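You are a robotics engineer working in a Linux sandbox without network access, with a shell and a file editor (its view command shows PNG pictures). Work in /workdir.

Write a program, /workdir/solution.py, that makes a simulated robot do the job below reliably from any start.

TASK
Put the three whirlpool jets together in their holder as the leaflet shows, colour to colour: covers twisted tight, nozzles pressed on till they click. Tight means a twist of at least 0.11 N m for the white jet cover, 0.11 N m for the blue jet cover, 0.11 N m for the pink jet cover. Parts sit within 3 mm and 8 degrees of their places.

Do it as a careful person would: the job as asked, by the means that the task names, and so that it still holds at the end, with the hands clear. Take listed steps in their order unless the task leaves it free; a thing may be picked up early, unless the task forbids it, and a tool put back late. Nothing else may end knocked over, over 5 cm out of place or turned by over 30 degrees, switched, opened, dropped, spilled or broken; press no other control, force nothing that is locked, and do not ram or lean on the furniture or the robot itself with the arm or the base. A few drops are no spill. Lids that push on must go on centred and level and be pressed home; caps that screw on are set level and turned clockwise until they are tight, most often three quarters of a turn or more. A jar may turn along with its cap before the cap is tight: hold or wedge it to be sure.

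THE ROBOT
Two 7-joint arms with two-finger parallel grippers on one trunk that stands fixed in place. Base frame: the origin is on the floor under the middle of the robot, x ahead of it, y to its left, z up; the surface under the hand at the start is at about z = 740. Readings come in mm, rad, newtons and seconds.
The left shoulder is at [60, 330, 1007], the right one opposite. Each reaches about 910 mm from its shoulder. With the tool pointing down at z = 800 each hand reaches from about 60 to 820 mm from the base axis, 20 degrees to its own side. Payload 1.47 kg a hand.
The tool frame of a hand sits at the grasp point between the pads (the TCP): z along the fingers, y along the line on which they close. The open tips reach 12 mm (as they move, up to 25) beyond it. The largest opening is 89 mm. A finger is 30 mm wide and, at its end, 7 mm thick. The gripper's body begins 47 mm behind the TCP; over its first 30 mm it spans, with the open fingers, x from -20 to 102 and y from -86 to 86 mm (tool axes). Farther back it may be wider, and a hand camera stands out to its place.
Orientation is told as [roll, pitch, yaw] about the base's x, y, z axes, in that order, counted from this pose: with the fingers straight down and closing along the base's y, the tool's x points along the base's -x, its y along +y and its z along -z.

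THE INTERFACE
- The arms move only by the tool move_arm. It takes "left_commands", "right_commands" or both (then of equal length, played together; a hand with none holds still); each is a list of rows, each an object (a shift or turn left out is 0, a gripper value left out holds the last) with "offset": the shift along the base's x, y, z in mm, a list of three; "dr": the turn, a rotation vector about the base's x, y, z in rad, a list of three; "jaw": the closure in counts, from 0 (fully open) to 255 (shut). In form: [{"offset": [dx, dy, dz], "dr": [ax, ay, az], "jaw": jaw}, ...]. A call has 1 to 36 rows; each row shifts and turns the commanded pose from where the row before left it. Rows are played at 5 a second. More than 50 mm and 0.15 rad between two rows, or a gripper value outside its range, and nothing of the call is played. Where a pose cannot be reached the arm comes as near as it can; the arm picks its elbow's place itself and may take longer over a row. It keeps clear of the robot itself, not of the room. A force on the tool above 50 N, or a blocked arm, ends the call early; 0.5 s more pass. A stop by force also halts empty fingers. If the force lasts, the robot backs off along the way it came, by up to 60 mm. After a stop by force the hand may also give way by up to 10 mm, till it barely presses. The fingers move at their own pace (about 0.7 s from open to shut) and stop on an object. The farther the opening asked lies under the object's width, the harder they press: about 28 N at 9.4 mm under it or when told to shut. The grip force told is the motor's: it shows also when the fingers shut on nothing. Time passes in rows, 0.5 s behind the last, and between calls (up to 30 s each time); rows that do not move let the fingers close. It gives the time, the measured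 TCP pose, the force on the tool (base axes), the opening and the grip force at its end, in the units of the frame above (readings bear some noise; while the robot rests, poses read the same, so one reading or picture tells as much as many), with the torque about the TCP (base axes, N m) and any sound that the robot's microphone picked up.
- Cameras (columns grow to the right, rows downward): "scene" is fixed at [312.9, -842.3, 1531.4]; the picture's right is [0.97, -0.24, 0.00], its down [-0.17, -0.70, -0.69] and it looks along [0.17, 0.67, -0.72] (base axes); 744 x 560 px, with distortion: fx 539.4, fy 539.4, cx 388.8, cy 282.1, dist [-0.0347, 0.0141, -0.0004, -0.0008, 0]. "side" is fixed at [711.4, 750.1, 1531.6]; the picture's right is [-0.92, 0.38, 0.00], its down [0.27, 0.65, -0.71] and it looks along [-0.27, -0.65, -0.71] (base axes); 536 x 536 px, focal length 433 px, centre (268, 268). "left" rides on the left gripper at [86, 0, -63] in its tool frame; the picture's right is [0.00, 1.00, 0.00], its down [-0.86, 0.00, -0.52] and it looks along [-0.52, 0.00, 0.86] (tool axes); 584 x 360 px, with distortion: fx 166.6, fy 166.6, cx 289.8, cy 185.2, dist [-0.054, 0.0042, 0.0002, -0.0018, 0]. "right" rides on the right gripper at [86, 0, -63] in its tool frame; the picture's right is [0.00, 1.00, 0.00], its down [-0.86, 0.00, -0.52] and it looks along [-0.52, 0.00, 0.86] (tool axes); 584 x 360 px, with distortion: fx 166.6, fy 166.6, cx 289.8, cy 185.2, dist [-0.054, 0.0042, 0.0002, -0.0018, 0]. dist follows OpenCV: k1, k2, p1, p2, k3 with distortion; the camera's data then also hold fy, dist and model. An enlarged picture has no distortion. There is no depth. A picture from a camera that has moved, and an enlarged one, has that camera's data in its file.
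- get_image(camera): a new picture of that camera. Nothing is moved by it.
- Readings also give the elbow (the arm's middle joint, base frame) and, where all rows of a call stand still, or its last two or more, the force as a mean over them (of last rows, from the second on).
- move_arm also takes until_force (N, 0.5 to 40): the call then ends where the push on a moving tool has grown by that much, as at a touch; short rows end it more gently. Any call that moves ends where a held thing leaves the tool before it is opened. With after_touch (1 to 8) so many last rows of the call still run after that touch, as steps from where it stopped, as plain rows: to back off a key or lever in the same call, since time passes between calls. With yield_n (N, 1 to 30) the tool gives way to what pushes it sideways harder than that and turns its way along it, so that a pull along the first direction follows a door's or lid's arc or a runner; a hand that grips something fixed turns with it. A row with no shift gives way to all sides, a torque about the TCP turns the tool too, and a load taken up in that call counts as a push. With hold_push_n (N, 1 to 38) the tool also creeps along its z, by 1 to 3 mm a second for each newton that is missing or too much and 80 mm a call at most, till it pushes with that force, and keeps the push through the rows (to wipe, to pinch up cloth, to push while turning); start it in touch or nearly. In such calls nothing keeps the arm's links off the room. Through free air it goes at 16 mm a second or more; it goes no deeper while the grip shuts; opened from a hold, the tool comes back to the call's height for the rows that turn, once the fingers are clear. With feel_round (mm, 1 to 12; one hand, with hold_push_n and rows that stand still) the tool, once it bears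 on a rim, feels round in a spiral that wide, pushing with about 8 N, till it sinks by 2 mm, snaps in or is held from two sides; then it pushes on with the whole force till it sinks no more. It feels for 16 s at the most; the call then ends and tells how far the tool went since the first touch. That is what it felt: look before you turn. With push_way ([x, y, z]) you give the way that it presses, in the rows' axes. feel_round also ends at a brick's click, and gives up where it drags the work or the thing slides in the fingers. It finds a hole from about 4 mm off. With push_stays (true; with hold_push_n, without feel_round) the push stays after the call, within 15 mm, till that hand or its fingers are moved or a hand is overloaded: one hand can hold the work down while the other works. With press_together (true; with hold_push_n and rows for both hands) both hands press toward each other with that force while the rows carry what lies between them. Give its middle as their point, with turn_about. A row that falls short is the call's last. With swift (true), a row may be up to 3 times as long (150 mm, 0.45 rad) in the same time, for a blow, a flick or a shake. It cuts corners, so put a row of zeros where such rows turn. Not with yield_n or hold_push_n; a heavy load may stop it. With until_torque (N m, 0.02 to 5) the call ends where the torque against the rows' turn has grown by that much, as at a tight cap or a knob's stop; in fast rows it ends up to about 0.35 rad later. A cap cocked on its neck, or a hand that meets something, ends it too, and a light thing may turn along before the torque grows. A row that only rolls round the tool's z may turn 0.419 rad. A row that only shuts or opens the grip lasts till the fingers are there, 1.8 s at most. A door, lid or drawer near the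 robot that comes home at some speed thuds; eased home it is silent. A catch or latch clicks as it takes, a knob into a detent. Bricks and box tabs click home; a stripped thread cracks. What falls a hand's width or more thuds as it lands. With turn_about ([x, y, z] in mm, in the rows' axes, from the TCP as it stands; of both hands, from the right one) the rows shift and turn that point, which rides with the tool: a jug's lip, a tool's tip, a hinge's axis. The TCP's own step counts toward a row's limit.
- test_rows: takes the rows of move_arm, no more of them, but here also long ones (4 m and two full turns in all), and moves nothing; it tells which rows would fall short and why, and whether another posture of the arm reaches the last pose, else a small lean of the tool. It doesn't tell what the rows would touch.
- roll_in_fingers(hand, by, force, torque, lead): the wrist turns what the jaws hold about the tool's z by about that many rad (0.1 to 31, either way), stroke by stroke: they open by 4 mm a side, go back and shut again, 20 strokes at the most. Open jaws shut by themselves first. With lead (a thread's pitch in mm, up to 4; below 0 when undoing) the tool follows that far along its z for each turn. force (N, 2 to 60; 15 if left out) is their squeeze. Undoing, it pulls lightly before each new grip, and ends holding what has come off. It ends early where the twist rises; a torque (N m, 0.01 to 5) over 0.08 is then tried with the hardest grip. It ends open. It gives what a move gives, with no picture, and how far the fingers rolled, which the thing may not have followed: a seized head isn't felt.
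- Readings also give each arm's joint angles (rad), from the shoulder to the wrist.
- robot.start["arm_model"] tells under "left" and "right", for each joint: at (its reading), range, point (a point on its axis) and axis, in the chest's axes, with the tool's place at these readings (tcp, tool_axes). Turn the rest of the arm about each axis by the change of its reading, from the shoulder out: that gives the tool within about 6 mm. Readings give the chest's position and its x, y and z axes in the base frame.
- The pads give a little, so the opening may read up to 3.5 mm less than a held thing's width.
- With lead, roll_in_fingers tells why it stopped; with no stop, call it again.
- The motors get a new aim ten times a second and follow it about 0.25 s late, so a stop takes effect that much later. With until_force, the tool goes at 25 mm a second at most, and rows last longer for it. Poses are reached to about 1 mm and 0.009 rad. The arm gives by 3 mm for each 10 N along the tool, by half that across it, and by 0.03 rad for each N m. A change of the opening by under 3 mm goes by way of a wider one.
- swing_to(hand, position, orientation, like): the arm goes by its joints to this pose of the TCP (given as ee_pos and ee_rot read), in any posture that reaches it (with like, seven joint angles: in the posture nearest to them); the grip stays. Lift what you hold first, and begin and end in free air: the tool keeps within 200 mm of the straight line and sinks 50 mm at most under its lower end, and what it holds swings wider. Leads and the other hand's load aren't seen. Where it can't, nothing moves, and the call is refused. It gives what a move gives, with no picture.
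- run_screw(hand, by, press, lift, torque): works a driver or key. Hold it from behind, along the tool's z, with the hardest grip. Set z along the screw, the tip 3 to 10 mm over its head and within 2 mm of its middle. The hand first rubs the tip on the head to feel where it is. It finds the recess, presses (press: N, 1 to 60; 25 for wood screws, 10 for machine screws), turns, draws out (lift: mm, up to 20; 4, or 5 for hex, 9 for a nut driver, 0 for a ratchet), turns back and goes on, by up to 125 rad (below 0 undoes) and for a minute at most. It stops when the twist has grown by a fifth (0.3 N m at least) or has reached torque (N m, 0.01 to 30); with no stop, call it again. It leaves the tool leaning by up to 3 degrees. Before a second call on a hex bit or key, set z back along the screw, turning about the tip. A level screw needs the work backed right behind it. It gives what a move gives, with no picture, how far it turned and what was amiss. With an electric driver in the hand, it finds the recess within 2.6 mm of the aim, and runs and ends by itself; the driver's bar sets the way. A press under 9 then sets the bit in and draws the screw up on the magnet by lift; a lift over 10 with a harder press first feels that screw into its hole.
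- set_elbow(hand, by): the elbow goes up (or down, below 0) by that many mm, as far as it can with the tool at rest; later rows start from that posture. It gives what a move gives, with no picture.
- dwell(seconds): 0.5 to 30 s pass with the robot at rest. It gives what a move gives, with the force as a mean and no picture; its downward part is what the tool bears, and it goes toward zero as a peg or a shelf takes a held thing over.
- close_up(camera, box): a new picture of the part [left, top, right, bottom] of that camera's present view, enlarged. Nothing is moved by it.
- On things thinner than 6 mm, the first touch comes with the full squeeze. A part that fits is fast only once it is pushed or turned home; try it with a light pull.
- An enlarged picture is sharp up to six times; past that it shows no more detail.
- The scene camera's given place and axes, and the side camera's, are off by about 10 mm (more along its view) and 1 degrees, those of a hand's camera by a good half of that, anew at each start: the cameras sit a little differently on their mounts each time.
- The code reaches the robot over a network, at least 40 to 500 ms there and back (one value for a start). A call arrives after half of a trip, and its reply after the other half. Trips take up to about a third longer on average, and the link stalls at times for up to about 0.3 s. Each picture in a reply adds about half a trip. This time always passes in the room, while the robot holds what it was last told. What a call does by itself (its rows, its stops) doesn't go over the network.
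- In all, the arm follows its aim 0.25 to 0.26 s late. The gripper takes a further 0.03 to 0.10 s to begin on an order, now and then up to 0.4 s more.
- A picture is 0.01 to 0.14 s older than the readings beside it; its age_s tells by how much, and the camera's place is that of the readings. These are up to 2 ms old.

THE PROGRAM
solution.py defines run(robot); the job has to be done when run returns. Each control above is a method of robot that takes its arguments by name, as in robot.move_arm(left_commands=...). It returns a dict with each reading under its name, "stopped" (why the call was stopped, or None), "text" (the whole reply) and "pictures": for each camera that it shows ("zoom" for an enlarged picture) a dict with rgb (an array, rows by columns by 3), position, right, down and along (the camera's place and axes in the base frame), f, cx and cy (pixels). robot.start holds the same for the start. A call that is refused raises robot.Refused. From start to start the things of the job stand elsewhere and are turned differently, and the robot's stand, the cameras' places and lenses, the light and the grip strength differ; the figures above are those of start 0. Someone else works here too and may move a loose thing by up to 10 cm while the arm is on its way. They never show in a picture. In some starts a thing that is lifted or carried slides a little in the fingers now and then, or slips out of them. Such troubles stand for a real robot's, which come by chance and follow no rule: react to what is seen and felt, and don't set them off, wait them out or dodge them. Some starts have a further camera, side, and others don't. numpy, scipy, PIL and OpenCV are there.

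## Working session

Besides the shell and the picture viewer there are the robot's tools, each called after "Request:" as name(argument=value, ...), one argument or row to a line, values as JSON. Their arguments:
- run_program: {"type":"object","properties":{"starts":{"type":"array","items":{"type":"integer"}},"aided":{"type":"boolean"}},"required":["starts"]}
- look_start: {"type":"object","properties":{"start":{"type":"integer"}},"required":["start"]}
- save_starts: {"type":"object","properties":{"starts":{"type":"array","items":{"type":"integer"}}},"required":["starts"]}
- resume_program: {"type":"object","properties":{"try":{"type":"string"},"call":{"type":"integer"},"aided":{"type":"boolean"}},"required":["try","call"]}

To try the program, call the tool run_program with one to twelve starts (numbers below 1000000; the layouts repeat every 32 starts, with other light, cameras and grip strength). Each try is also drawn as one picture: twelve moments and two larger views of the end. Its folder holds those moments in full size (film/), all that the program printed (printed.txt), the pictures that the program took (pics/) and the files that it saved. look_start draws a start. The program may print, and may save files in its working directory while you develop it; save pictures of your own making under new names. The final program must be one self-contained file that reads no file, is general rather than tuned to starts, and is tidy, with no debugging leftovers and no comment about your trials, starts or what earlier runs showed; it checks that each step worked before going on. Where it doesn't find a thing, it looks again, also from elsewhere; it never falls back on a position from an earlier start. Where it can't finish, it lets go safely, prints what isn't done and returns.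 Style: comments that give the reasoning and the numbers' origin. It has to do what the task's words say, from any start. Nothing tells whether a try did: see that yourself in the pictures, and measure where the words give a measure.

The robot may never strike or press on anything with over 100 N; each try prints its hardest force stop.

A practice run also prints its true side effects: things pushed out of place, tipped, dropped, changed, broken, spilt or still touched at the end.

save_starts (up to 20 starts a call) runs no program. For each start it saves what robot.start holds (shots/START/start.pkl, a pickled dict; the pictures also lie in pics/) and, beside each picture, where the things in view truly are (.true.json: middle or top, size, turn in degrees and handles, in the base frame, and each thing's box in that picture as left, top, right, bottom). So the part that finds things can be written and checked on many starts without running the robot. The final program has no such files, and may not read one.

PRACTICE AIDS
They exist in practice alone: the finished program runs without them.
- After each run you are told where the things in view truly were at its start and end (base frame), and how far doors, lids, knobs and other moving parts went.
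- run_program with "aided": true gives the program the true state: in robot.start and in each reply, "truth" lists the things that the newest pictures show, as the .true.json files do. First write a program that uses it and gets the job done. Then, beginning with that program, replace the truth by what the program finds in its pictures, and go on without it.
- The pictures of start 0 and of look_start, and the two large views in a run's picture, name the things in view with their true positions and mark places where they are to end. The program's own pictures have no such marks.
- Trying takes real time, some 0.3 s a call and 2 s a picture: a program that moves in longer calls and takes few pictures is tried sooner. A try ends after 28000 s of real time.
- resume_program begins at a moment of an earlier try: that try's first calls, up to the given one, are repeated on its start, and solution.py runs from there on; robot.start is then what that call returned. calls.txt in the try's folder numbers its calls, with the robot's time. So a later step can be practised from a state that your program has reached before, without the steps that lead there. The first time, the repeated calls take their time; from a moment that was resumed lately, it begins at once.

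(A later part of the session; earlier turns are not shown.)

Request:
run_program(
  starts=[97,98,99,100,101,102,104,105],
)

```text
start 97: the program ran to its end; ended at 1324 s after 718 calls; force stops 0; side effects: none; picture: runs/028_start97/film.png
truly, at the start (base frame, mm): white jet housing middle [533.0, 327.0, 756.0], turned 167.0 degrees; ceramic bush middle [829.0, 104.0, 744.0], turned -94.0 degrees; impeller middle [450.0, -118.0, 752.0], turned 26.0 degrees; blue jet housing middle [729.0, 85.0, 756.0], turned -132.0 degrees; ceramic bush middle [749.0, -216.0, 744.0], turned 64.0 degrees; impeller middle [487.0, -22.0, 752.0], turned -146.0 degrees; pink jet housing middle [665.0, 301.0, 756.0], turned -70.0 degrees; ceramic bush middle [730.0, 200.0, 744.0], turned -169.0 degrees; impeller middle [797.0, 236.0, 752.0], turned 3.0 degrees; white jet cover middle [753.0, -471.0, 756.0], turned -179.0 degrees; white nozzle middle [662.0, -303.0, 749.0], turned 98.0 degrees; white nozzle middle [618.0, -352.0, 749.0], turned 40.0 degrees; blue jet cover middle [444.0, -529.0, 756.0], turned 43.0 degrees; blue nozzle middle [736.0, -39.0, 749.0], turned 175.0 degrees; blue nozzle middle [695.0, -53.0, 749.0], turned 151.0 degrees; pink jet cover middle [436.0, -346.0, 756.0], turned 54.0 degrees
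truly, at the end (base frame, mm): white jet housing middle [596.0, 75.0, 764.0], turned -89.0 degrees; ceramic bush middle [601.0, -50.0, 756.0], turned -112.0 degrees; impeller middle [600.0, -175.0, 772.0], turned 4.0 degrees; blue jet housing middle [596.0, -50.0, 764.0], turned -90.0 degrees; ceramic bush middle [601.0, -175.0, 756.0], turned 64.0 degrees; impeller middle [601.0, 75.0, 772.0], turned -127.0 degrees; pink jet housing middle [596.0, -175.0, 764.0], turned -89.0 degrees; ceramic bush middle [601.0, 75.0, 756.0], turned 170.0 degrees; impeller middle [601.0, -50.0, 772.0], turned 62.0 degrees; white jet cover middle [601.0, 75.0, 784.0], turned 90.0 degrees; white nozzle middle [601.0, 109.0, 789.0], turned 40.0 degrees; white nozzle middle [601.0, 41.0, 789.0], turned 175.0 degrees; blue jet cover middle [601.0, -50.0, 784.0], turned 91.0 degrees; blue nozzle middle [601.0, -84.0, 789.0], turned 85.0 degrees; blue nozzle middle [600.0, -16.0, 789.0], turned 77.0 degrees; pink jet cover middle [601.0, -175.0, 784.0], turned 90.0 degrees
All three jets are put together.

start 98: the program ran to its end; ended at 1253 s after 789 calls; force stops 0; side effects: none; picture: runs/028_start98/film.png
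truly, at the start (base frame, mm): white jet housing middle [693.0, 377.0, 756.0], turned 51.0 degrees; ceramic bush middle [478.0, -15.0, 744.0], turned 96.0 degrees; impeller middle [862.0, 238.0, 752.0], turned -12.0 degrees; blue jet housing middle [470.0, 241.0, 756.0], turned -135.0 degrees; ceramic bush middle [567.0, 213.0, 744.0], turned -142.0 degrees; impeller middle [792.0, -152.0, 752.0], turned -14.0 degrees; pink jet housing middle [711.0, 190.0, 756.0], turned 179.0 degrees; ceramic bush middle [720.0, -97.0, 744.0], turned -78.0 degrees; impeller middle [732.0, -6.0, 752.0], turned 126.0 degrees; white jet cover middle [775.0, -394.0, 756.0], turned -44.0 degrees; white nozzle middle [763.0, -90.0, 749.0], turned 129.0 degrees; white nozzle middle [725.0, -176.0, 749.0], turned -24.0 degrees; blue jet cover middle [505.0, -533.0, 756.0], turned 27.0 degrees; blue nozzle middle [682.0, -168.0, 749.0], turned 25.0 degrees; blue nozzle middle [772.0, -278.0, 749.0], turned 53.0 degrees; pink jet cover middle [432.0, -204.0, 756.0], turned -103.0 degrees
truly, at the end (base frame, mm): white jet housing middle [596.0, 75.0, 764.0], turned -89.0 degrees; ceramic bush middle [601.0, -176.0, 756.0], turned 77.0 degrees; impeller middle [601.0, -50.0, 772.0], turned -53.0 degrees; blue jet housing middle [596.0, -50.0, 764.0], turned -90.0 degrees; ceramic bush middle [601.0, 75.0, 756.0], turned -161.0 degrees; impeller middle [601.0, -176.0, 772.0], turned -43.0 degrees; pink jet housing middle [596.0, -175.0, 764.0], turned -90.0 degrees; ceramic bush middle [601.0, -50.0, 756.0], turned -97.0 degrees; impeller middle [601.0, 74.0, 772.0], turned 126.0 degrees; white jet cover middle [601.0, 75.0, 784.0], turned 91.0 degrees; white nozzle middle [601.0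, 41.0, 789.0], turned -7.0 degrees; white nozzle middle [600.0, 109.0, 789.0], turned -101.0 degrees; blue jet cover middle [601.0, -50.0, 784.0], turned -90.0 degrees; blue nozzle middle [601.0, -16.0, 789.0], turned 115.0 degrees; blue nozzle middle [601.0, -84.0, 789.0], turned -46.0 degrees; pink jet cover middle [601.0, -175.0, 784.0], turned -90.0 degrees
15 s: the left hand did not get through: it fell short.
232 s: the housing is not seen where it was.
579 s: the impeller is not seen where it was.
All three jets are put together.

start 99: the program ran to its end; ended at 1458 s after 889 calls; force stops 0; side effects: none; picture: runs/028_start99/film.png
truly, at the start (base frame, mm): white jet housing middle [335.0, 388.0, 756.0], turned -174.0 degrees; ceramic bush middle [618.0, 282.0, 744.0], turned -27.0 degrees; impeller middle [431.0, 262.0, 752.0], turned 14.0 degrees; blue jet housing middle [394.0, 75.0, 756.0], turned 130.0 degrees; ceramic bush middle [403.0, -67.0, 744.0], turned -79.0 degrees; impeller middle [682.0, 9.0, 752.0], turned 82.0 degrees; pink jet housing middle [629.0, 431.0, 756.0], turned -128.0 degrees; ceramic bush middle [761.0, -127.0, 744.0], turned 10.0 degrees; impeller middle [755.0, 203.0, 752.0], turned -113.0 degrees; white jet cover middle [727.0, -409.0, 756.0], turned 1.0 degrees; white nozzle middle [646.0, -244.0, 749.0], turned -115.0 degrees; white nozzle middle [711.0, 127.0, 749.0], turned 165.0 degrees; blue jet cover middle [429.0, -487.0, 756.0], turned 120.0 degrees; blue nozzle middle [757.0, -296.0, 749.0], turned 13.0 degrees; blue nozzle middle [737.0, -75.0, 749.0], turned 22.0 degrees; pink jet cover middle [327.0, -164.0, 756.0], turned -130.0 degrees
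truly, at the end (base frame, mm): white jet housing middle [546.0, 125.0, 764.0], turned -90.0 degrees; ceramic bush middle [551.0, 125.0, 756.0], turned -49.0 degrees; impeller middle [550.0, 125.0, 772.0], turned -7.0 degrees; blue jet housing middle [546.0, 0.0, 764.0], turned -91.0 degrees; ceramic bush middle [551.0, -125.0, 756.0], turned -78.0 degrees; impeller middle [551.0, -125.0, 772.0], turned 161.0 degrees; pink jet housing middle [546.0, -125.0, 764.0], turned -90.0 degrees; ceramic bush middle [551.0, 0.0, 756.0], turned 12.0 degrees; impeller middle [551.0, 0.0, 772.0], turned -154.0 degrees; white jet cover middle [551.0, 125.0, 784.0], turned -90.0 degrees; white nozzle middle [550.0, 91.0, 789.0], turned 5.0 degrees; white nozzle middle [551.0, 159.0, 789.0], turned 45.0 degrees; blue jet cover middle [551.0, 0.0, 784.0], turned 89.0 degrees; blue nozzle middle [551.0, 34.0, 789.0], turned 23.0 degrees; blue nozzle middle [703.0, -35.0, 750.0], turned -139.0 degrees; pink jet cover middle [551.0, -125.0, 784.0], turned 90.0 degrees
948 s: the right hand did not get through: stopped in row 8 (right hand): the held thing left the tool; the commanded pose is now the measured one.
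1013 s: the nozzle has slipped (the gap is now 0 mm).
1052 s: the fingers closed to 22 mm, which is not the nozzle.
1400 s: the left hand did not get through: it fell short.
1405 s: the left hand did not get through: it fell short.
1410 s: the left hand did not get through: it fell short.
1415 s: the left hand did not get through: it fell short.
1420 s: the left hand did not get through: it fell short.
1425 s: the left hand did not get through: it fell short.
1430 s: the left hand did not get through: it fell short.
1436 s: the left hand did not get through: it fell short.
1441 s: the left hand did not get through: it fell short.
1446 s: the left hand did not get through: it fell short.
1451 s: the left hand did not get through: it fell short.
1456 s: the left hand did not get through: it fell short.
Not done: the nozzle could not be put on its seat. Not in place: nozzle of jet 2.

start 100: the program ran to its end; ended at 1223 s after 647 calls; force stops 0; side effects: none; picture: runs/028_start100/film.png
truly, at the start (base frame, mm): white jet housing middle [567.0, 473.0, 756.0], turned 107.0 degrees; ceramic bush middle [668.0, -68.0, 744.0], turned -179.0 degrees; impeller middle [446.0, 63.0, 752.0], turned -67.0 degrees; blue jet housing middle [443.0, 333.0, 756.0], turned 107.0 degrees; ceramic bush middle [443.0, 174.0, 744.0], turned 88.0 degrees; impeller middle [655.0, 57.0, 752.0], turned -155.0 degrees; pink jet housing middle [703.0, 356.0, 756.0], turned 13.0 degrees; ceramic bush middle [781.0, 238.0, 744.0], turned 67.0 degrees; impeller middle [691.0, 221.0, 752.0], turned -167.0 degrees; white jet cover middle [647.0, -392.0, 756.0], turned 78.0 degrees; white nozzle middle [749.0, -278.0, 749.0], turned -176.0 degrees; white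 nozzle middle [685.0, -130.0, 749.0], turned 16.0 degrees; blue jet cover middle [483.0, -466.0, 756.0], turned 157.0 degrees; blue nozzle middle [714.0, -71.0, 749.0], turned -171.0 degrees; blue nozzle middle [688.0, -241.0, 749.0], turned -82.0 degrees; pink jet cover middle [331.0, -239.0, 756.0], turned -4.0 degrees
truly, at the end (base frame, mm): white jet housing middle [546.0, 125.0, 764.0], turned -90.0 degrees; ceramic bush middle [551.0, -125.0, 756.0], turned -179.0 degrees; impeller middle [551.0, 125.0, 772.0], turned -48.0 degrees; blue jet housing middle [546.0, 0.0, 764.0], turned -90.0 degrees; ceramic bush middle [551.0, 125.0, 756.0], turned 84.0 degrees; impeller middle [551.0, -125.0, 772.0], turned -155.0 degrees; pink jet housing middle [546.0, -125.0, 764.0], turned -90.0 degrees; ceramic bush middle [551.0, 0.0, 756.0], turned 66.0 degrees; impeller middle [551.0, 0.0, 772.0], turned 171.0 degrees; white jet cover middle [551.0, 125.0, 784.0], turned -89.0 degrees; white nozzle middle [551.0, 91.0, 789.0], turned -55.0 degrees; white nozzle middle [550.0, 159.0, 789.0], turned -44.0 degrees; blue jet cover middle [551.0, 0.0, 784.0], turned 90.0 degrees; blue nozzle middle [551.0, -34.0, 789.0], turned 83.0 degrees; blue nozzle middle [551.0, 34.0, 789.0], turned 69.0 degrees; pink jet cover middle [550.0, -125.0, 784.0], turned -89.0 degrees
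All three jets are put together.

start 101: the program ran to its end; ended at 1413 s after 759 calls; force stops 0; side effects: none; picture: runs/028_start101/film.png
truly, at the start (base frame, mm): white jet housing middle [492.0, 469.0, 756.0], turned 77.0 degrees; ceramic bush middle [601.0, -199.0, 744.0], turned 165.0 degrees; impeller middle [652.0, 312.0, 752.0], turned -156.0 degrees; blue jet housing middle [516.0, 304.0, 756.0], turned 45.0 degrees; ceramic bush middle [718.0, 400.0, 744.0], turned 179.0 degrees; impeller middle [767.0, -11.0, 752.0], turned -55.0 degrees; pink jet housing middle [807.0, 448.0, 756.0], turned -92.0 degrees; ceramic bush middle [771.0, 72.0, 744.0], turned -87.0 degrees; impeller middle [751.0, 267.0, 752.0], turned -154.0 degrees; white jet cover middle [784.0, -334.0, 756.0], turned -63.0 degrees; white nozzle middle [623.0, -355.0, 749.0], turned -148.0 degrees; white nozzle middle [783.0, -85.0, 749.0], turned 75.0 degrees; blue jet cover middle [537.0, -375.0, 756.0], turned -99.0 degrees; blue nozzle middle [749.0, -144.0, 749.0], turned 84.0 degrees; blue nozzle middle [389.0, -19.0, 749.0], turned -127.0 degrees; pink jet cover middle [388.0, -114.0, 756.0], turned -167.0 degrees
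truly, at the end (base frame, mm): white jet housing middle [596.0, 174.0, 764.0], turned -90.0 degrees; ceramic bush middle [601.0, -75.0, 756.0], turned -175.0 degrees; impeller middle [601.0, 174.0, 772.0], turned -177.0 degrees; blue jet housing middle [596.0, 50.0, 764.0], turned -90.0 degrees; ceramic bush middle [601.0, 174.0, 756.0], turned 166.0 degrees; impeller middle [601.0, 50.0, 772.0], turned -53.0 degrees; pink jet housing middle [596.0, -75.0, 764.0], turned -89.0 degrees; ceramic bush middle [601.0, 50.0, 756.0], turned 175.0 degrees; impeller middle [601.0, -75.0, 772.0], turned 166.0 degrees; white jet cover middle [601.0, 174.0, 784.0], turned -89.0 degrees; white nozzle middle [600.0, 208.0, 789.0], turned 153.0 degrees; white nozzle middle [601.0, 140.0, 789.0], turned 135.0 degrees; blue jet cover middle [601.0, 50.0, 784.0], turned -89.0 degrees; blue nozzle middle [602.0, 16.0, 789.0], turned -169.0 degrees; blue nozzle middle [600.0, 84.0, 789.0], turned 138.0 degrees; pink jet cover middle [601.0, -75.0, 784.0], turned -89.0 degrees
All three jets are put together.

start 102: the program ran to its end; ended at 1177 s after 679 calls; force stops 0; side effects: none; picture: runs/028_start102/film.png
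truly, at the start (base frame, mm): white jet housing middle [460.0, 505.0, 756.0], turned 156.0 degrees; ceramic bush middle [366.0, 60.0, 744.0], turned -34.0 degrees; impeller middle [541.0, 307.0, 752.0], turned 114.0 degrees; blue jet housing middle [342.0, 346.0, 756.0], turned -34.0 degrees; ceramic bush middle [665.0, -26.0, 744.0], turned -115.0 degrees; impeller middle [353.0, 128.0, 752.0], turned -56.0 degrees; pink jet housing middle [697.0, 432.0, 756.0], turned 31.0 degrees; ceramic bush middle [762.0, 58.0, 744.0], turned -110.0 degrees; impeller middle [656.0, 296.0, 752.0], turned -170.0 degrees; white jet cover middle [714.0, -302.0, 756.0], turned -70.0 degrees; white nozzle middle [634.0, -195.0, 749.0], turned -52.0 degrees; white nozzle middle [579.0, -248.0, 749.0], turned -41.0 degrees; blue jet cover middle [427.0, -432.0, 756.0], turned 73.0 degrees; blue nozzle middle [691.0, 189.0, 749.0], turned -5.0 degrees; blue nozzle middle [430.0, -57.0, 749.0], turned 148.0 degrees; pink jet cover middle [432.0, -186.0, 756.0], turned -109.0 degrees
truly, at the end (base frame, mm): white jet housing middle [546.0, 174.0, 764.0], turned -91.0 degrees; ceramic bush middle [550.0, 174.0, 756.0], turned -22.0 degrees; impeller middle [550.0, 174.0, 772.0], turned 94.0 degrees; blue jet housing middle [546.0, 49.0, 764.0], turned -90.0 degrees; ceramic bush middle [551.0, -76.0, 756.0], turned -113.0 degrees; impeller middle [551.0, -75.0, 772.0], turned -56.0 degrees; pink jet housing middle [546.0, -75.0, 764.0], turned -89.0 degrees; ceramic bush middle [550.0, 49.0, 756.0], turned 150.0 degrees; impeller middle [550.0, 49.0, 772.0], turned 151.0 degrees; white jet cover middle [550.0, 174.0, 784.0], turned -91.0 degrees; white nozzle middle [551.0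, 208.0, 789.0], turned -111.0 degrees; white nozzle middle [550.0, 140.0, 789.0], turned 64.0 degrees; blue jet cover middle [550.0, 49.0, 784.0], turned 90.0 degrees; blue nozzle middle [550.0, 15.0, 789.0], turned -170.0 degrees; blue nozzle middle [550.0, 83.0, 789.0], turned -30.0 degrees; pink jet cover middle [551.0, -75.0, 784.0], turned 90.0 degrees
All three jets are put together.

start 104: the program ran to its end; ended at 1226 s after 690 calls; force stops 0; side effects: none; picture: runs/028_start104/film.png
truly, at the start (base frame, mm): white jet housing middle [398.0, 513.0, 756.0], turned 141.0 degrees; ceramic bush middle [346.0, 262.0, 744.0], turned -94.0 degrees; impeller middle [650.0, 89.0, 752.0], turned 173.0 degrees; blue jet housing middle [532.0, 375.0, 756.0], turned -71.0 degrees; ceramic bush middle [717.0, -26.0, 744.0], turned 56.0 degrees; impeller middle [652.0, 210.0, 752.0], turned -146.0 degrees; pink jet housing middle [697.0, 443.0, 756.0], turned 134.0 degrees; ceramic bush middle [702.0, -89.0, 744.0], turned 104.0 degrees; impeller middle [745.0, 129.0, 752.0], turned -150.0 degrees; white jet cover middle [602.0, -390.0, 756.0], turned 2.0 degrees; white nozzle middle [802.0, -294.0, 749.0], turned 113.0 degrees; white nozzle middle [653.0, -248.0, 749.0], turned -31.0 degrees; blue jet cover middle [366.0, -424.0, 756.0], turned 97.0 degrees; blue nozzle middle [506.0, -206.0, 749.0], turned -176.0 degrees; blue nozzle middle [617.0, -307.0, 749.0], turned 113.0 degrees; pink jet cover middle [364.0, -108.0, 756.0], turned 60.0 degrees
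truly, at the end (base frame, mm): white jet housing middle [545.0, 174.0, 764.0], turned -90.0 degrees; impeller middle [551.0, -75.0, 772.0], turned -147.0 degrees; blue jet housing middle [546.0, 50.0, 764.0], turned -90.0 degrees; ceramic bush middle [551.0, 50.0, 756.0], turned 42.0 degrees; impeller middle [550.0, 174.0, 772.0], turned -167.0 degrees; pink jet housing middle [546.0, -75.0, 764.0], turned -90.0 degrees; ceramic bush middle [551.0, -75.0, 756.0], turned 100.0 degrees; impeller middle [551.0, 50.0, 772.0], turned -170.0 degrees; white jet cover middle [550.0, 174.0, 784.0], turned 90.0 degrees; white nozzle middle [550.0, 140.0, 789.0], turned -79.0 degrees; white nozzle middle [550.0, 208.0, 789.0], turned -90.0 degrees; blue jet cover middle [551.0, 50.0, 784.0], turned -89.0 degrees; blue nozzle middle [550.0, 84.0, 789.0], turned -11.0 degrees; blue nozzle middle [551.0, 16.0, 789.0], turned 10.0 degrees; pink jet cover middle [551.0, -75.0, 784.0], turned 90.0 degrees; pink nozzle middle [551.0, -109.0, 789.0], turned 34.0 degrees
All three jets are put together.

start 105: the program ran to its end; ended at 1192 s after 735 calls; force stops 0; side effects: none; picture: runs/028_start105/film.png
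truly, at the start (base frame, mm): white jet housing middle [547.0, 497.0, 756.0], turned 45.0 degrees; ceramic bush middle [648.0, -105.0, 744.0], turned 41.0 degrees; impeller middle [673.0, 274.0, 752.0], turned -177.0 degrees; blue jet housing middle [550.0, 302.0, 756.0], turned 173.0 degrees; ceramic bush middle [653.0, -197.0, 744.0], turned -148.0 degrees; impeller middle [374.0, -18.0, 752.0], turned -98.0 degrees; pink jet housing middle [682.0, 411.0, 756.0], turned 180.0 degrees; ceramic bush middle [789.0, 317.0, 744.0], turned -7.0 degrees; impeller middle [840.0, 255.0, 752.0], turned -34.0 degrees; white jet cover middle [654.0, -298.0, 756.0], turned -132.0 degrees; white nozzle middle [849.0, -334.0, 749.0], turned 50.0 degrees; white nozzle middle [740.0, -154.0, 749.0], turned -57.0 degrees; blue jet cover middle [588.0, -469.0, 756.0], turned 51.0 degrees; blue nozzle middle [716.0, 77.0, 749.0], turned 137.0 degrees; blue nozzle middle [645.0, 17.0, 749.0], turned 118.0 degrees; pink jet cover middle [462.0, -307.0, 756.0], turned 43.0 degrees
truly, at the end (base frame, mm): white jet housing middle [546.0, 125.0, 764.0], turned -89.0 degrees; ceramic bush middle [551.0, 125.0, 756.0], turned -21.0 degrees; impeller middle [551.0, 125.0, 772.0], turned 163.0 degrees; blue jet housing middle [546.0, 0.0, 764.0], turned -89.0 degrees; ceramic bush middle [550.0, -126.0, 756.0], turned -128.0 degrees; impeller middle [550.0, -126.0, 772.0], turned -118.0 degrees; pink jet housing middle [546.0, -126.0, 764.0], turned -90.0 degrees; ceramic bush middle [551.0, 0.0, 756.0], turned -27.0 degrees; impeller middle [551.0, 0.0, 772.0], turned -73.0 degrees; white jet cover middle [551.0, 125.0, 784.0], turned 91.0 degrees; white nozzle middle [551.0,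 91.0, 789.0], turned -70.0 degrees; white nozzle middle [550.0, 159.0, 789.0], turned -101.0 degrees; blue jet cover middle [551.0, 0.0, 784.0], turned 90.0 degrees; blue nozzle middle [551.0, -34.0, 789.0], turned -104.0 degrees; blue nozzle middle [551.0, 34.0, 789.0], turned -120.0 degrees; pink jet cover middle [550.0, -126.0, 784.0], turned -89.0 degrees
303 s: the housing has shifted in the fingers.
All three jets are put together.
```

```bash
cd /workdir; grep -n "=====" runs/028_start99/debug.txt | tail -3; n=$(grep -n "===== nozzle 1 -1" runs/028_start99/debug.txt | cut -d: -f1); tail -n +$n runs/028_start99/debug.txt | head -60 | grep -v "yaw " | sed -E "s/, /,/g; s/; the commanded pose is now the measured one//" | cut -c1-330; echo; head -22 runs/028_start98/debug.txt | sed -E "s/, /,/g" | cut -c1-400
```

```text
821:===== nozzle 0 -1 554
851:===== nozzle 1 1 574
909:===== nozzle 1 -1 615
===== nozzle 1 -1 615
GRASP right nozzle [736.59,-75.14,739.9] yaw/tip -2.356 [0.14,-0.14,0.0] wound 2.719 stretch 607.226 cost 13.0 gap 33.0 False
  #616 t1000 r n10  p[739.2,-73.2,809.6] r[-0.002,0.204,-2.362] F[0.2,-0.7,-0.5] M0.01 gap 88.6/0 j7 -0.49 
  #617 t1001 r n0 {'seconds': 0.5} p[739.2,-73.2,809.8] r[-0.002,0.204,-2.362] F[0.01,-0.13,0.26] M0.03 gap 88.6/0 j7 -0.49 
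  #618 pic close_up
  #619 t1003 r n2  p[740.3,-73.5,809.8] r[-0.002,0.206,-2.362] F[-0.2,-0.7,0.1] M0.01 gap 32.8/0 j7 -0.49 
  #620 t1006 r n8 {'until_force': 8.0} p[740.4,-72.2,778.2] r[-0.001,0.205,-2.361] F[0.4,0.2,0.1] M0.0 gap 32.8/0 j7 -0.49 
  #621 t1008 r n7 {'until_force': 8.0} p[740.6,-72.1,768.8] r[-0.001,0.205,-2.361] F[-0.2,-0.1,0.6] M-0.03 gap 32.8/0 j7 -0.49 
  #622 t1008 r n1  p[740.6,-72.1,768.8] r[-0.002,0.206,-2.362] F[-0.05,0.36,0.15] M-0.01 gap 18.7/28 j7 -0.49 
HELD [-10.27,-0.04,28.23] gap 18.7
  #623 t1010 r n4  p[740.3,-72.2,777.8] r[-0.002,0.204,-2.361] F[0.3,-0.7,0.0] M-0.05 gap 18.7/28 j7 -0.49 
REST [676.04,-63.97,739.12] lean/tilt/fall -0.21 0.005 0.0
  #624 t1011 r n2  p[741.2,-72.8,783.6] r[-0.002,0.206,-2.361] F[-1.6,0.2,0.2] M0.04 gap 18.7/28 j7 -0.49 
  #625 t1013 r n5  p[679.1,-61.8,782.3] r[0.0,0.208,-2.323] F[-0.2,0.4,0.3] M0.0 gap 0.0/23 j7 -0.49 
TROUBLE the nozzle has slipped (the gap is now 0 mm)
  #626 t1013 r n1  p[679.3,-61.9,782.3] r[0.0,0.208,-2.323] F[0.04,0.28,-0.02] M-0.03 gap 0.0/22 j7 -0.49 stopped in row 1 (right hand): the held thing left the tool
  #627 t1014 r n1  p[679.3,-61.9,782.3] r[0.0,0.208,-2.323] F[0.2,0.03,0.13] M0.03 gap 9.7/0 j7 -0.49 
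  #628 t1017 r n9  p[679.9,-62.0,827.3] r[0.0,0.208,-2.323] F[-0.9,-1.4,0.0] M0.0 gap 9.7/0 j7 -0.48 
  #629 t1022 r n21  p[670.7,-67.0,930.4] r[0.0,-0.005,0.051] F[-0.14,-0.41,-0.27] M-0.01 gap 88.7/0 j7 -2.63 
  #630 pic get_image
  #631 t1023 r n0 {'seconds': 0.5} p[670.7,-67.1,930.4] r[0.0,-0.005,0.049] F[-0.11,0.13,-0.02] M-0.03 gap 88.7/0 j7 -2.63 
  #632 pic close_up
  ident [814.0,118.0] 21.575 [('impeller',0.17)]
  #633 t1024 r n0 {'seconds': 0.5} p[670.7,-67.0,930.4] r[0.0,-0.005,0.049] F[0.22,0.07,0.29] M0.01 gap 88.7/0 j7 -2.63 
  #634 pic close_up
  ident [710.0,-38.0] 13.181 [('bush',0.44),('nozzle',0.49)]
  #635 t1026 r n4  p[682.3,-52.2,856.1] r[0.0,-0.005,0.064] F[0.32,0.54,-0.02] M-0.02 gap 88.7/0 j7 -2.62 
  #636 t1027 r n0 {'seconds': 0.5} p[682.2,-52.2,856.3] r[0.0,-0.005,0.064] F[0.19,0.07,-0.03] M-0.02 gap 88.7/0 j7 -2.62 
  #637 pic close_up
  #638 t1029 r n4  p[657.7,-10.1,855.0] r[0.002,-0.004,0.138] F[-0.34,0.14,0.03] M0.02 gap 88.7/0 j7 -2.61 
  #639 t1030 r n0 {'seconds': 0.5} p[657.8,-10.3,854.9] r[0.002,-0.003,0.136] F[0.31,0.31,-0.09] M-0.01 gap 88.7/0 j7 -2.61 
  #640 pic close_up
  #641 t1032 r n5  p[698.4,-100.3,855.5] r[0.0,-0.002,-0.004] F[0.05,-0.1,0.03] M0.02 gap 88.7/0 j7 -2.63 
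  #642 t1033 r n0 {'seconds': 0.5} p[698.4,-100.1,855.8] r[0.0,-0.002,-0.004] F[0.14,0.15,-0.05] M0.0 gap 88.7/0 j7 -2.63 
  #643 pic close_up
  fallen 0.8494901 [706.09,-39.14,748.8] 2.356 0.715 0.091
  fallen 0.84314585 [706.25,-39.09,749.02] 2.216 0.574 0.464
  fallen 0.8228896 [705.21,-39.52,750.26] 1.412 0.619 1.49
  fallen 0.8152841 [706.87,-38.75,748.18] 0.582 0.544 -3.251
  fallen 0.59352195 [724.47,-30.85,751.18] 1.162 0.207 0.832
HUNT nozzle [710.0,-38.0,755.0] 28.181 0.715
FOUND nozzle 1 [711.67,-36.47,754.98] -122.387 2.356 True
  fallen 0.7087679 [693.5,-42.75,765.07] 0.766 0.407 3.834
  fallen 0.69056296 [696.6,-41.59,761.59] 2.275 0.481 -2.757
  fallen 0.67216897 [696.62,-42.05,760.99] 1.864 0.392 -3.284
  fallen 0.6687527 [694.21,-38.73,760.87] 1.856 0.412 -0.862
  fallen 0.5827517 [725.12,-33.45,752.14] 1.121 0.244 -5.561
  fallen 0.555479 [708.96,-36.76,769.58] 2.269 0.226 -0.565
  fallen 0.5554053 [709.89,-35.32,769.83] 1.999 0.238 0.438
  fallen 0.54887885 [712.73,-35.85,766.36] 2.083 0.211 -1.488
  fallen 0.54479724 [707.5,-34.9,771.2] 2.32 0.185 1.214
  fallen 0.5305993 [721.1,-28.59,755.61] 1.178 0.238 -4.745
  fallen 0.452924 [729.8,-36.84,748.91] 1.376 0.244 -0.142
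  fallen 0.40977013 [729.53,-36.95,749.27] 1.382 0.243 0.263
  fallen 0.40167555 [715.62,-54.19,759.21] 1.481 0.202 -2.79
  fallen 0.39777327 [710.43,-60.03,747.97] 1.656 0.203 0.353
  fallen 0.395367 [709.69,-59.02,759.11] 1.664 0.194 0.949
  fallen 0.39393678 [708.25,-58.12,750.02] 2.237 0.226 1.417
  fallen 0.37651387 [716.52,-37.45,763.18] 1.649 0.185 -0.514

  #1 t2 r n2  p[438.2,-148.2,1040.4] r[0.0,0.0,-0.002] F[0.03,-0.01,0.06] M0.02 gap 88.7/0 j7 -2.47 
  #2 t4 r n0 {'hand': 'right','position': [438.2,-148.2,1040.4],'orientation': [0.0,0.0,0.0],'like': [0.4478723480734689,0.0,0.0,2.0,0.0,1.2,-2.693720305516324]} p[438.1,-148.5,1040.1] r[0.002,-0.002,0.0] F[0.0,0.0,-0.2] M-0.01 gap 88.7/0 j7 -2.69 
  #3 t6 r n10  p[339.4,-429.1,959.9] r[-0.002,0.0,-0.799] F[-0.3,-0.66,0.08] M-0.03 gap 88.7/0 j7 -2.49 
  #4 t8 l n7  p[571.9,11.5,960.9] r[-0.003,-0.002,-0.104] F[-0.5,-0.8,-0.3] M-0.03 gap 89.0/0 j7 -2.34 
  #5 t9 r n0 {'seconds': 0.5} p[339.6,-429.0,960.0] r[-0.002,0.0,-0.799] F[-0.13,0.07,-0.2] M-0.01 gap 88.7/0 j7 -2.49 
  #6 pic close_up
  #7 t11 l n5  p[571.9,101.7,869.8] r[-0.002,0.0,-0.104] F[-0.2,-0.3,-0.8] M0.03 gap 89.0/0 j7 -2.40 
  #8 t12 r n0 {'seconds': 0.5} p[339.6,-429.0,960.0] r[-0.002,0.0,-0.799] F[-0.34,0.31,-0.14] M0.0 gap 88.7/0 j7 -2.49 
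  #9 pic close_up
  #10 t14 l n6  p[572.7,-58.7,870.0] r[-0.003,-0.002,-0.106] F[0.6,0.5,0.8] M0.01 gap 89.0/0 j7 -2.06 left hand out of reach,approached as far as the arm can: row 5 (row 5: joint 1 at its end (1 is at the shoulder); short by 21.0 mm and 0.0 rad)
  #11 t15 l n3  p[572.7,-58.6,870.2] r[-0.002,-0.003,-0.106] F[-0.5,0.1,0.1] M-0.01 gap 89.0/0 j7 -2.06 left hand out of reach,approached as far as the arm can: row 1 (row 1: joint 1 at its end (1 is at the shoulder); short by 9.0 mm and 0.0 rad)
TROUBLE the left hand did not get through: it fell short
  #12 t18 l n12  p[449.7,281.1,979.9] r[0.002,0.005,0.953] F[-0.09,0.39,0.18] M0.0 gap 89.0/0 j7 -1.21 
  #13 t21 l n0 {'hand': 'left','position': [450.0,280.0,980.0],'orientation': [0.0,0.0,0.955830839631385],'like': [0.12776181395840813,0.0,0.0,2.0,0.0,1.2,-2.058]} p[449.7,280.5,979.3] r[0.002,0.0,0.955] F[-0.3,-0.3,0.6] M-0.01 gap 89.0/0 j7 -2.02 
  #14 t23 l n11  p[480.0,29.4,1030.0] r[0.002,0.003,-0.27] F[0.06,-0.33,0.04] M0.05 gap 89.0/0 j7 -2.79 
  #15 pic get_image
  #16 t25 l n4  p[572.5,39.9,984.6] r[0.003,0.001,-0.07] F[0.2,-1.0,-0.9] M0.01 gap 89.0/0 j7 -2.70 
  #17 t26 r n0 {'seconds': 0.5} p[339.6,-429.1,960.0] r[-0.002,0.0,-0.799] F[-0.02,-0.2,-0.17] M-0.02 gap 88.7/0 j7 -2.49 
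  #18 pic close_up
  #19 t28 l n5  p[571.8,129.4,895.8] r[0.002,0.0,-0.071] F[1.0,-1.1,-1.0] M0.03 gap 89.0/0 j7 -2.85 
  #20 t29 r n0 {'seconds': 0.5} p[339.6,-429.1,960.0] r[-0.002,0.0,-0.799] F[-0.15,-0.1,0.08] M0.0 gap 88.7/0 j7 -2.49 
  #21 pic close_up
```

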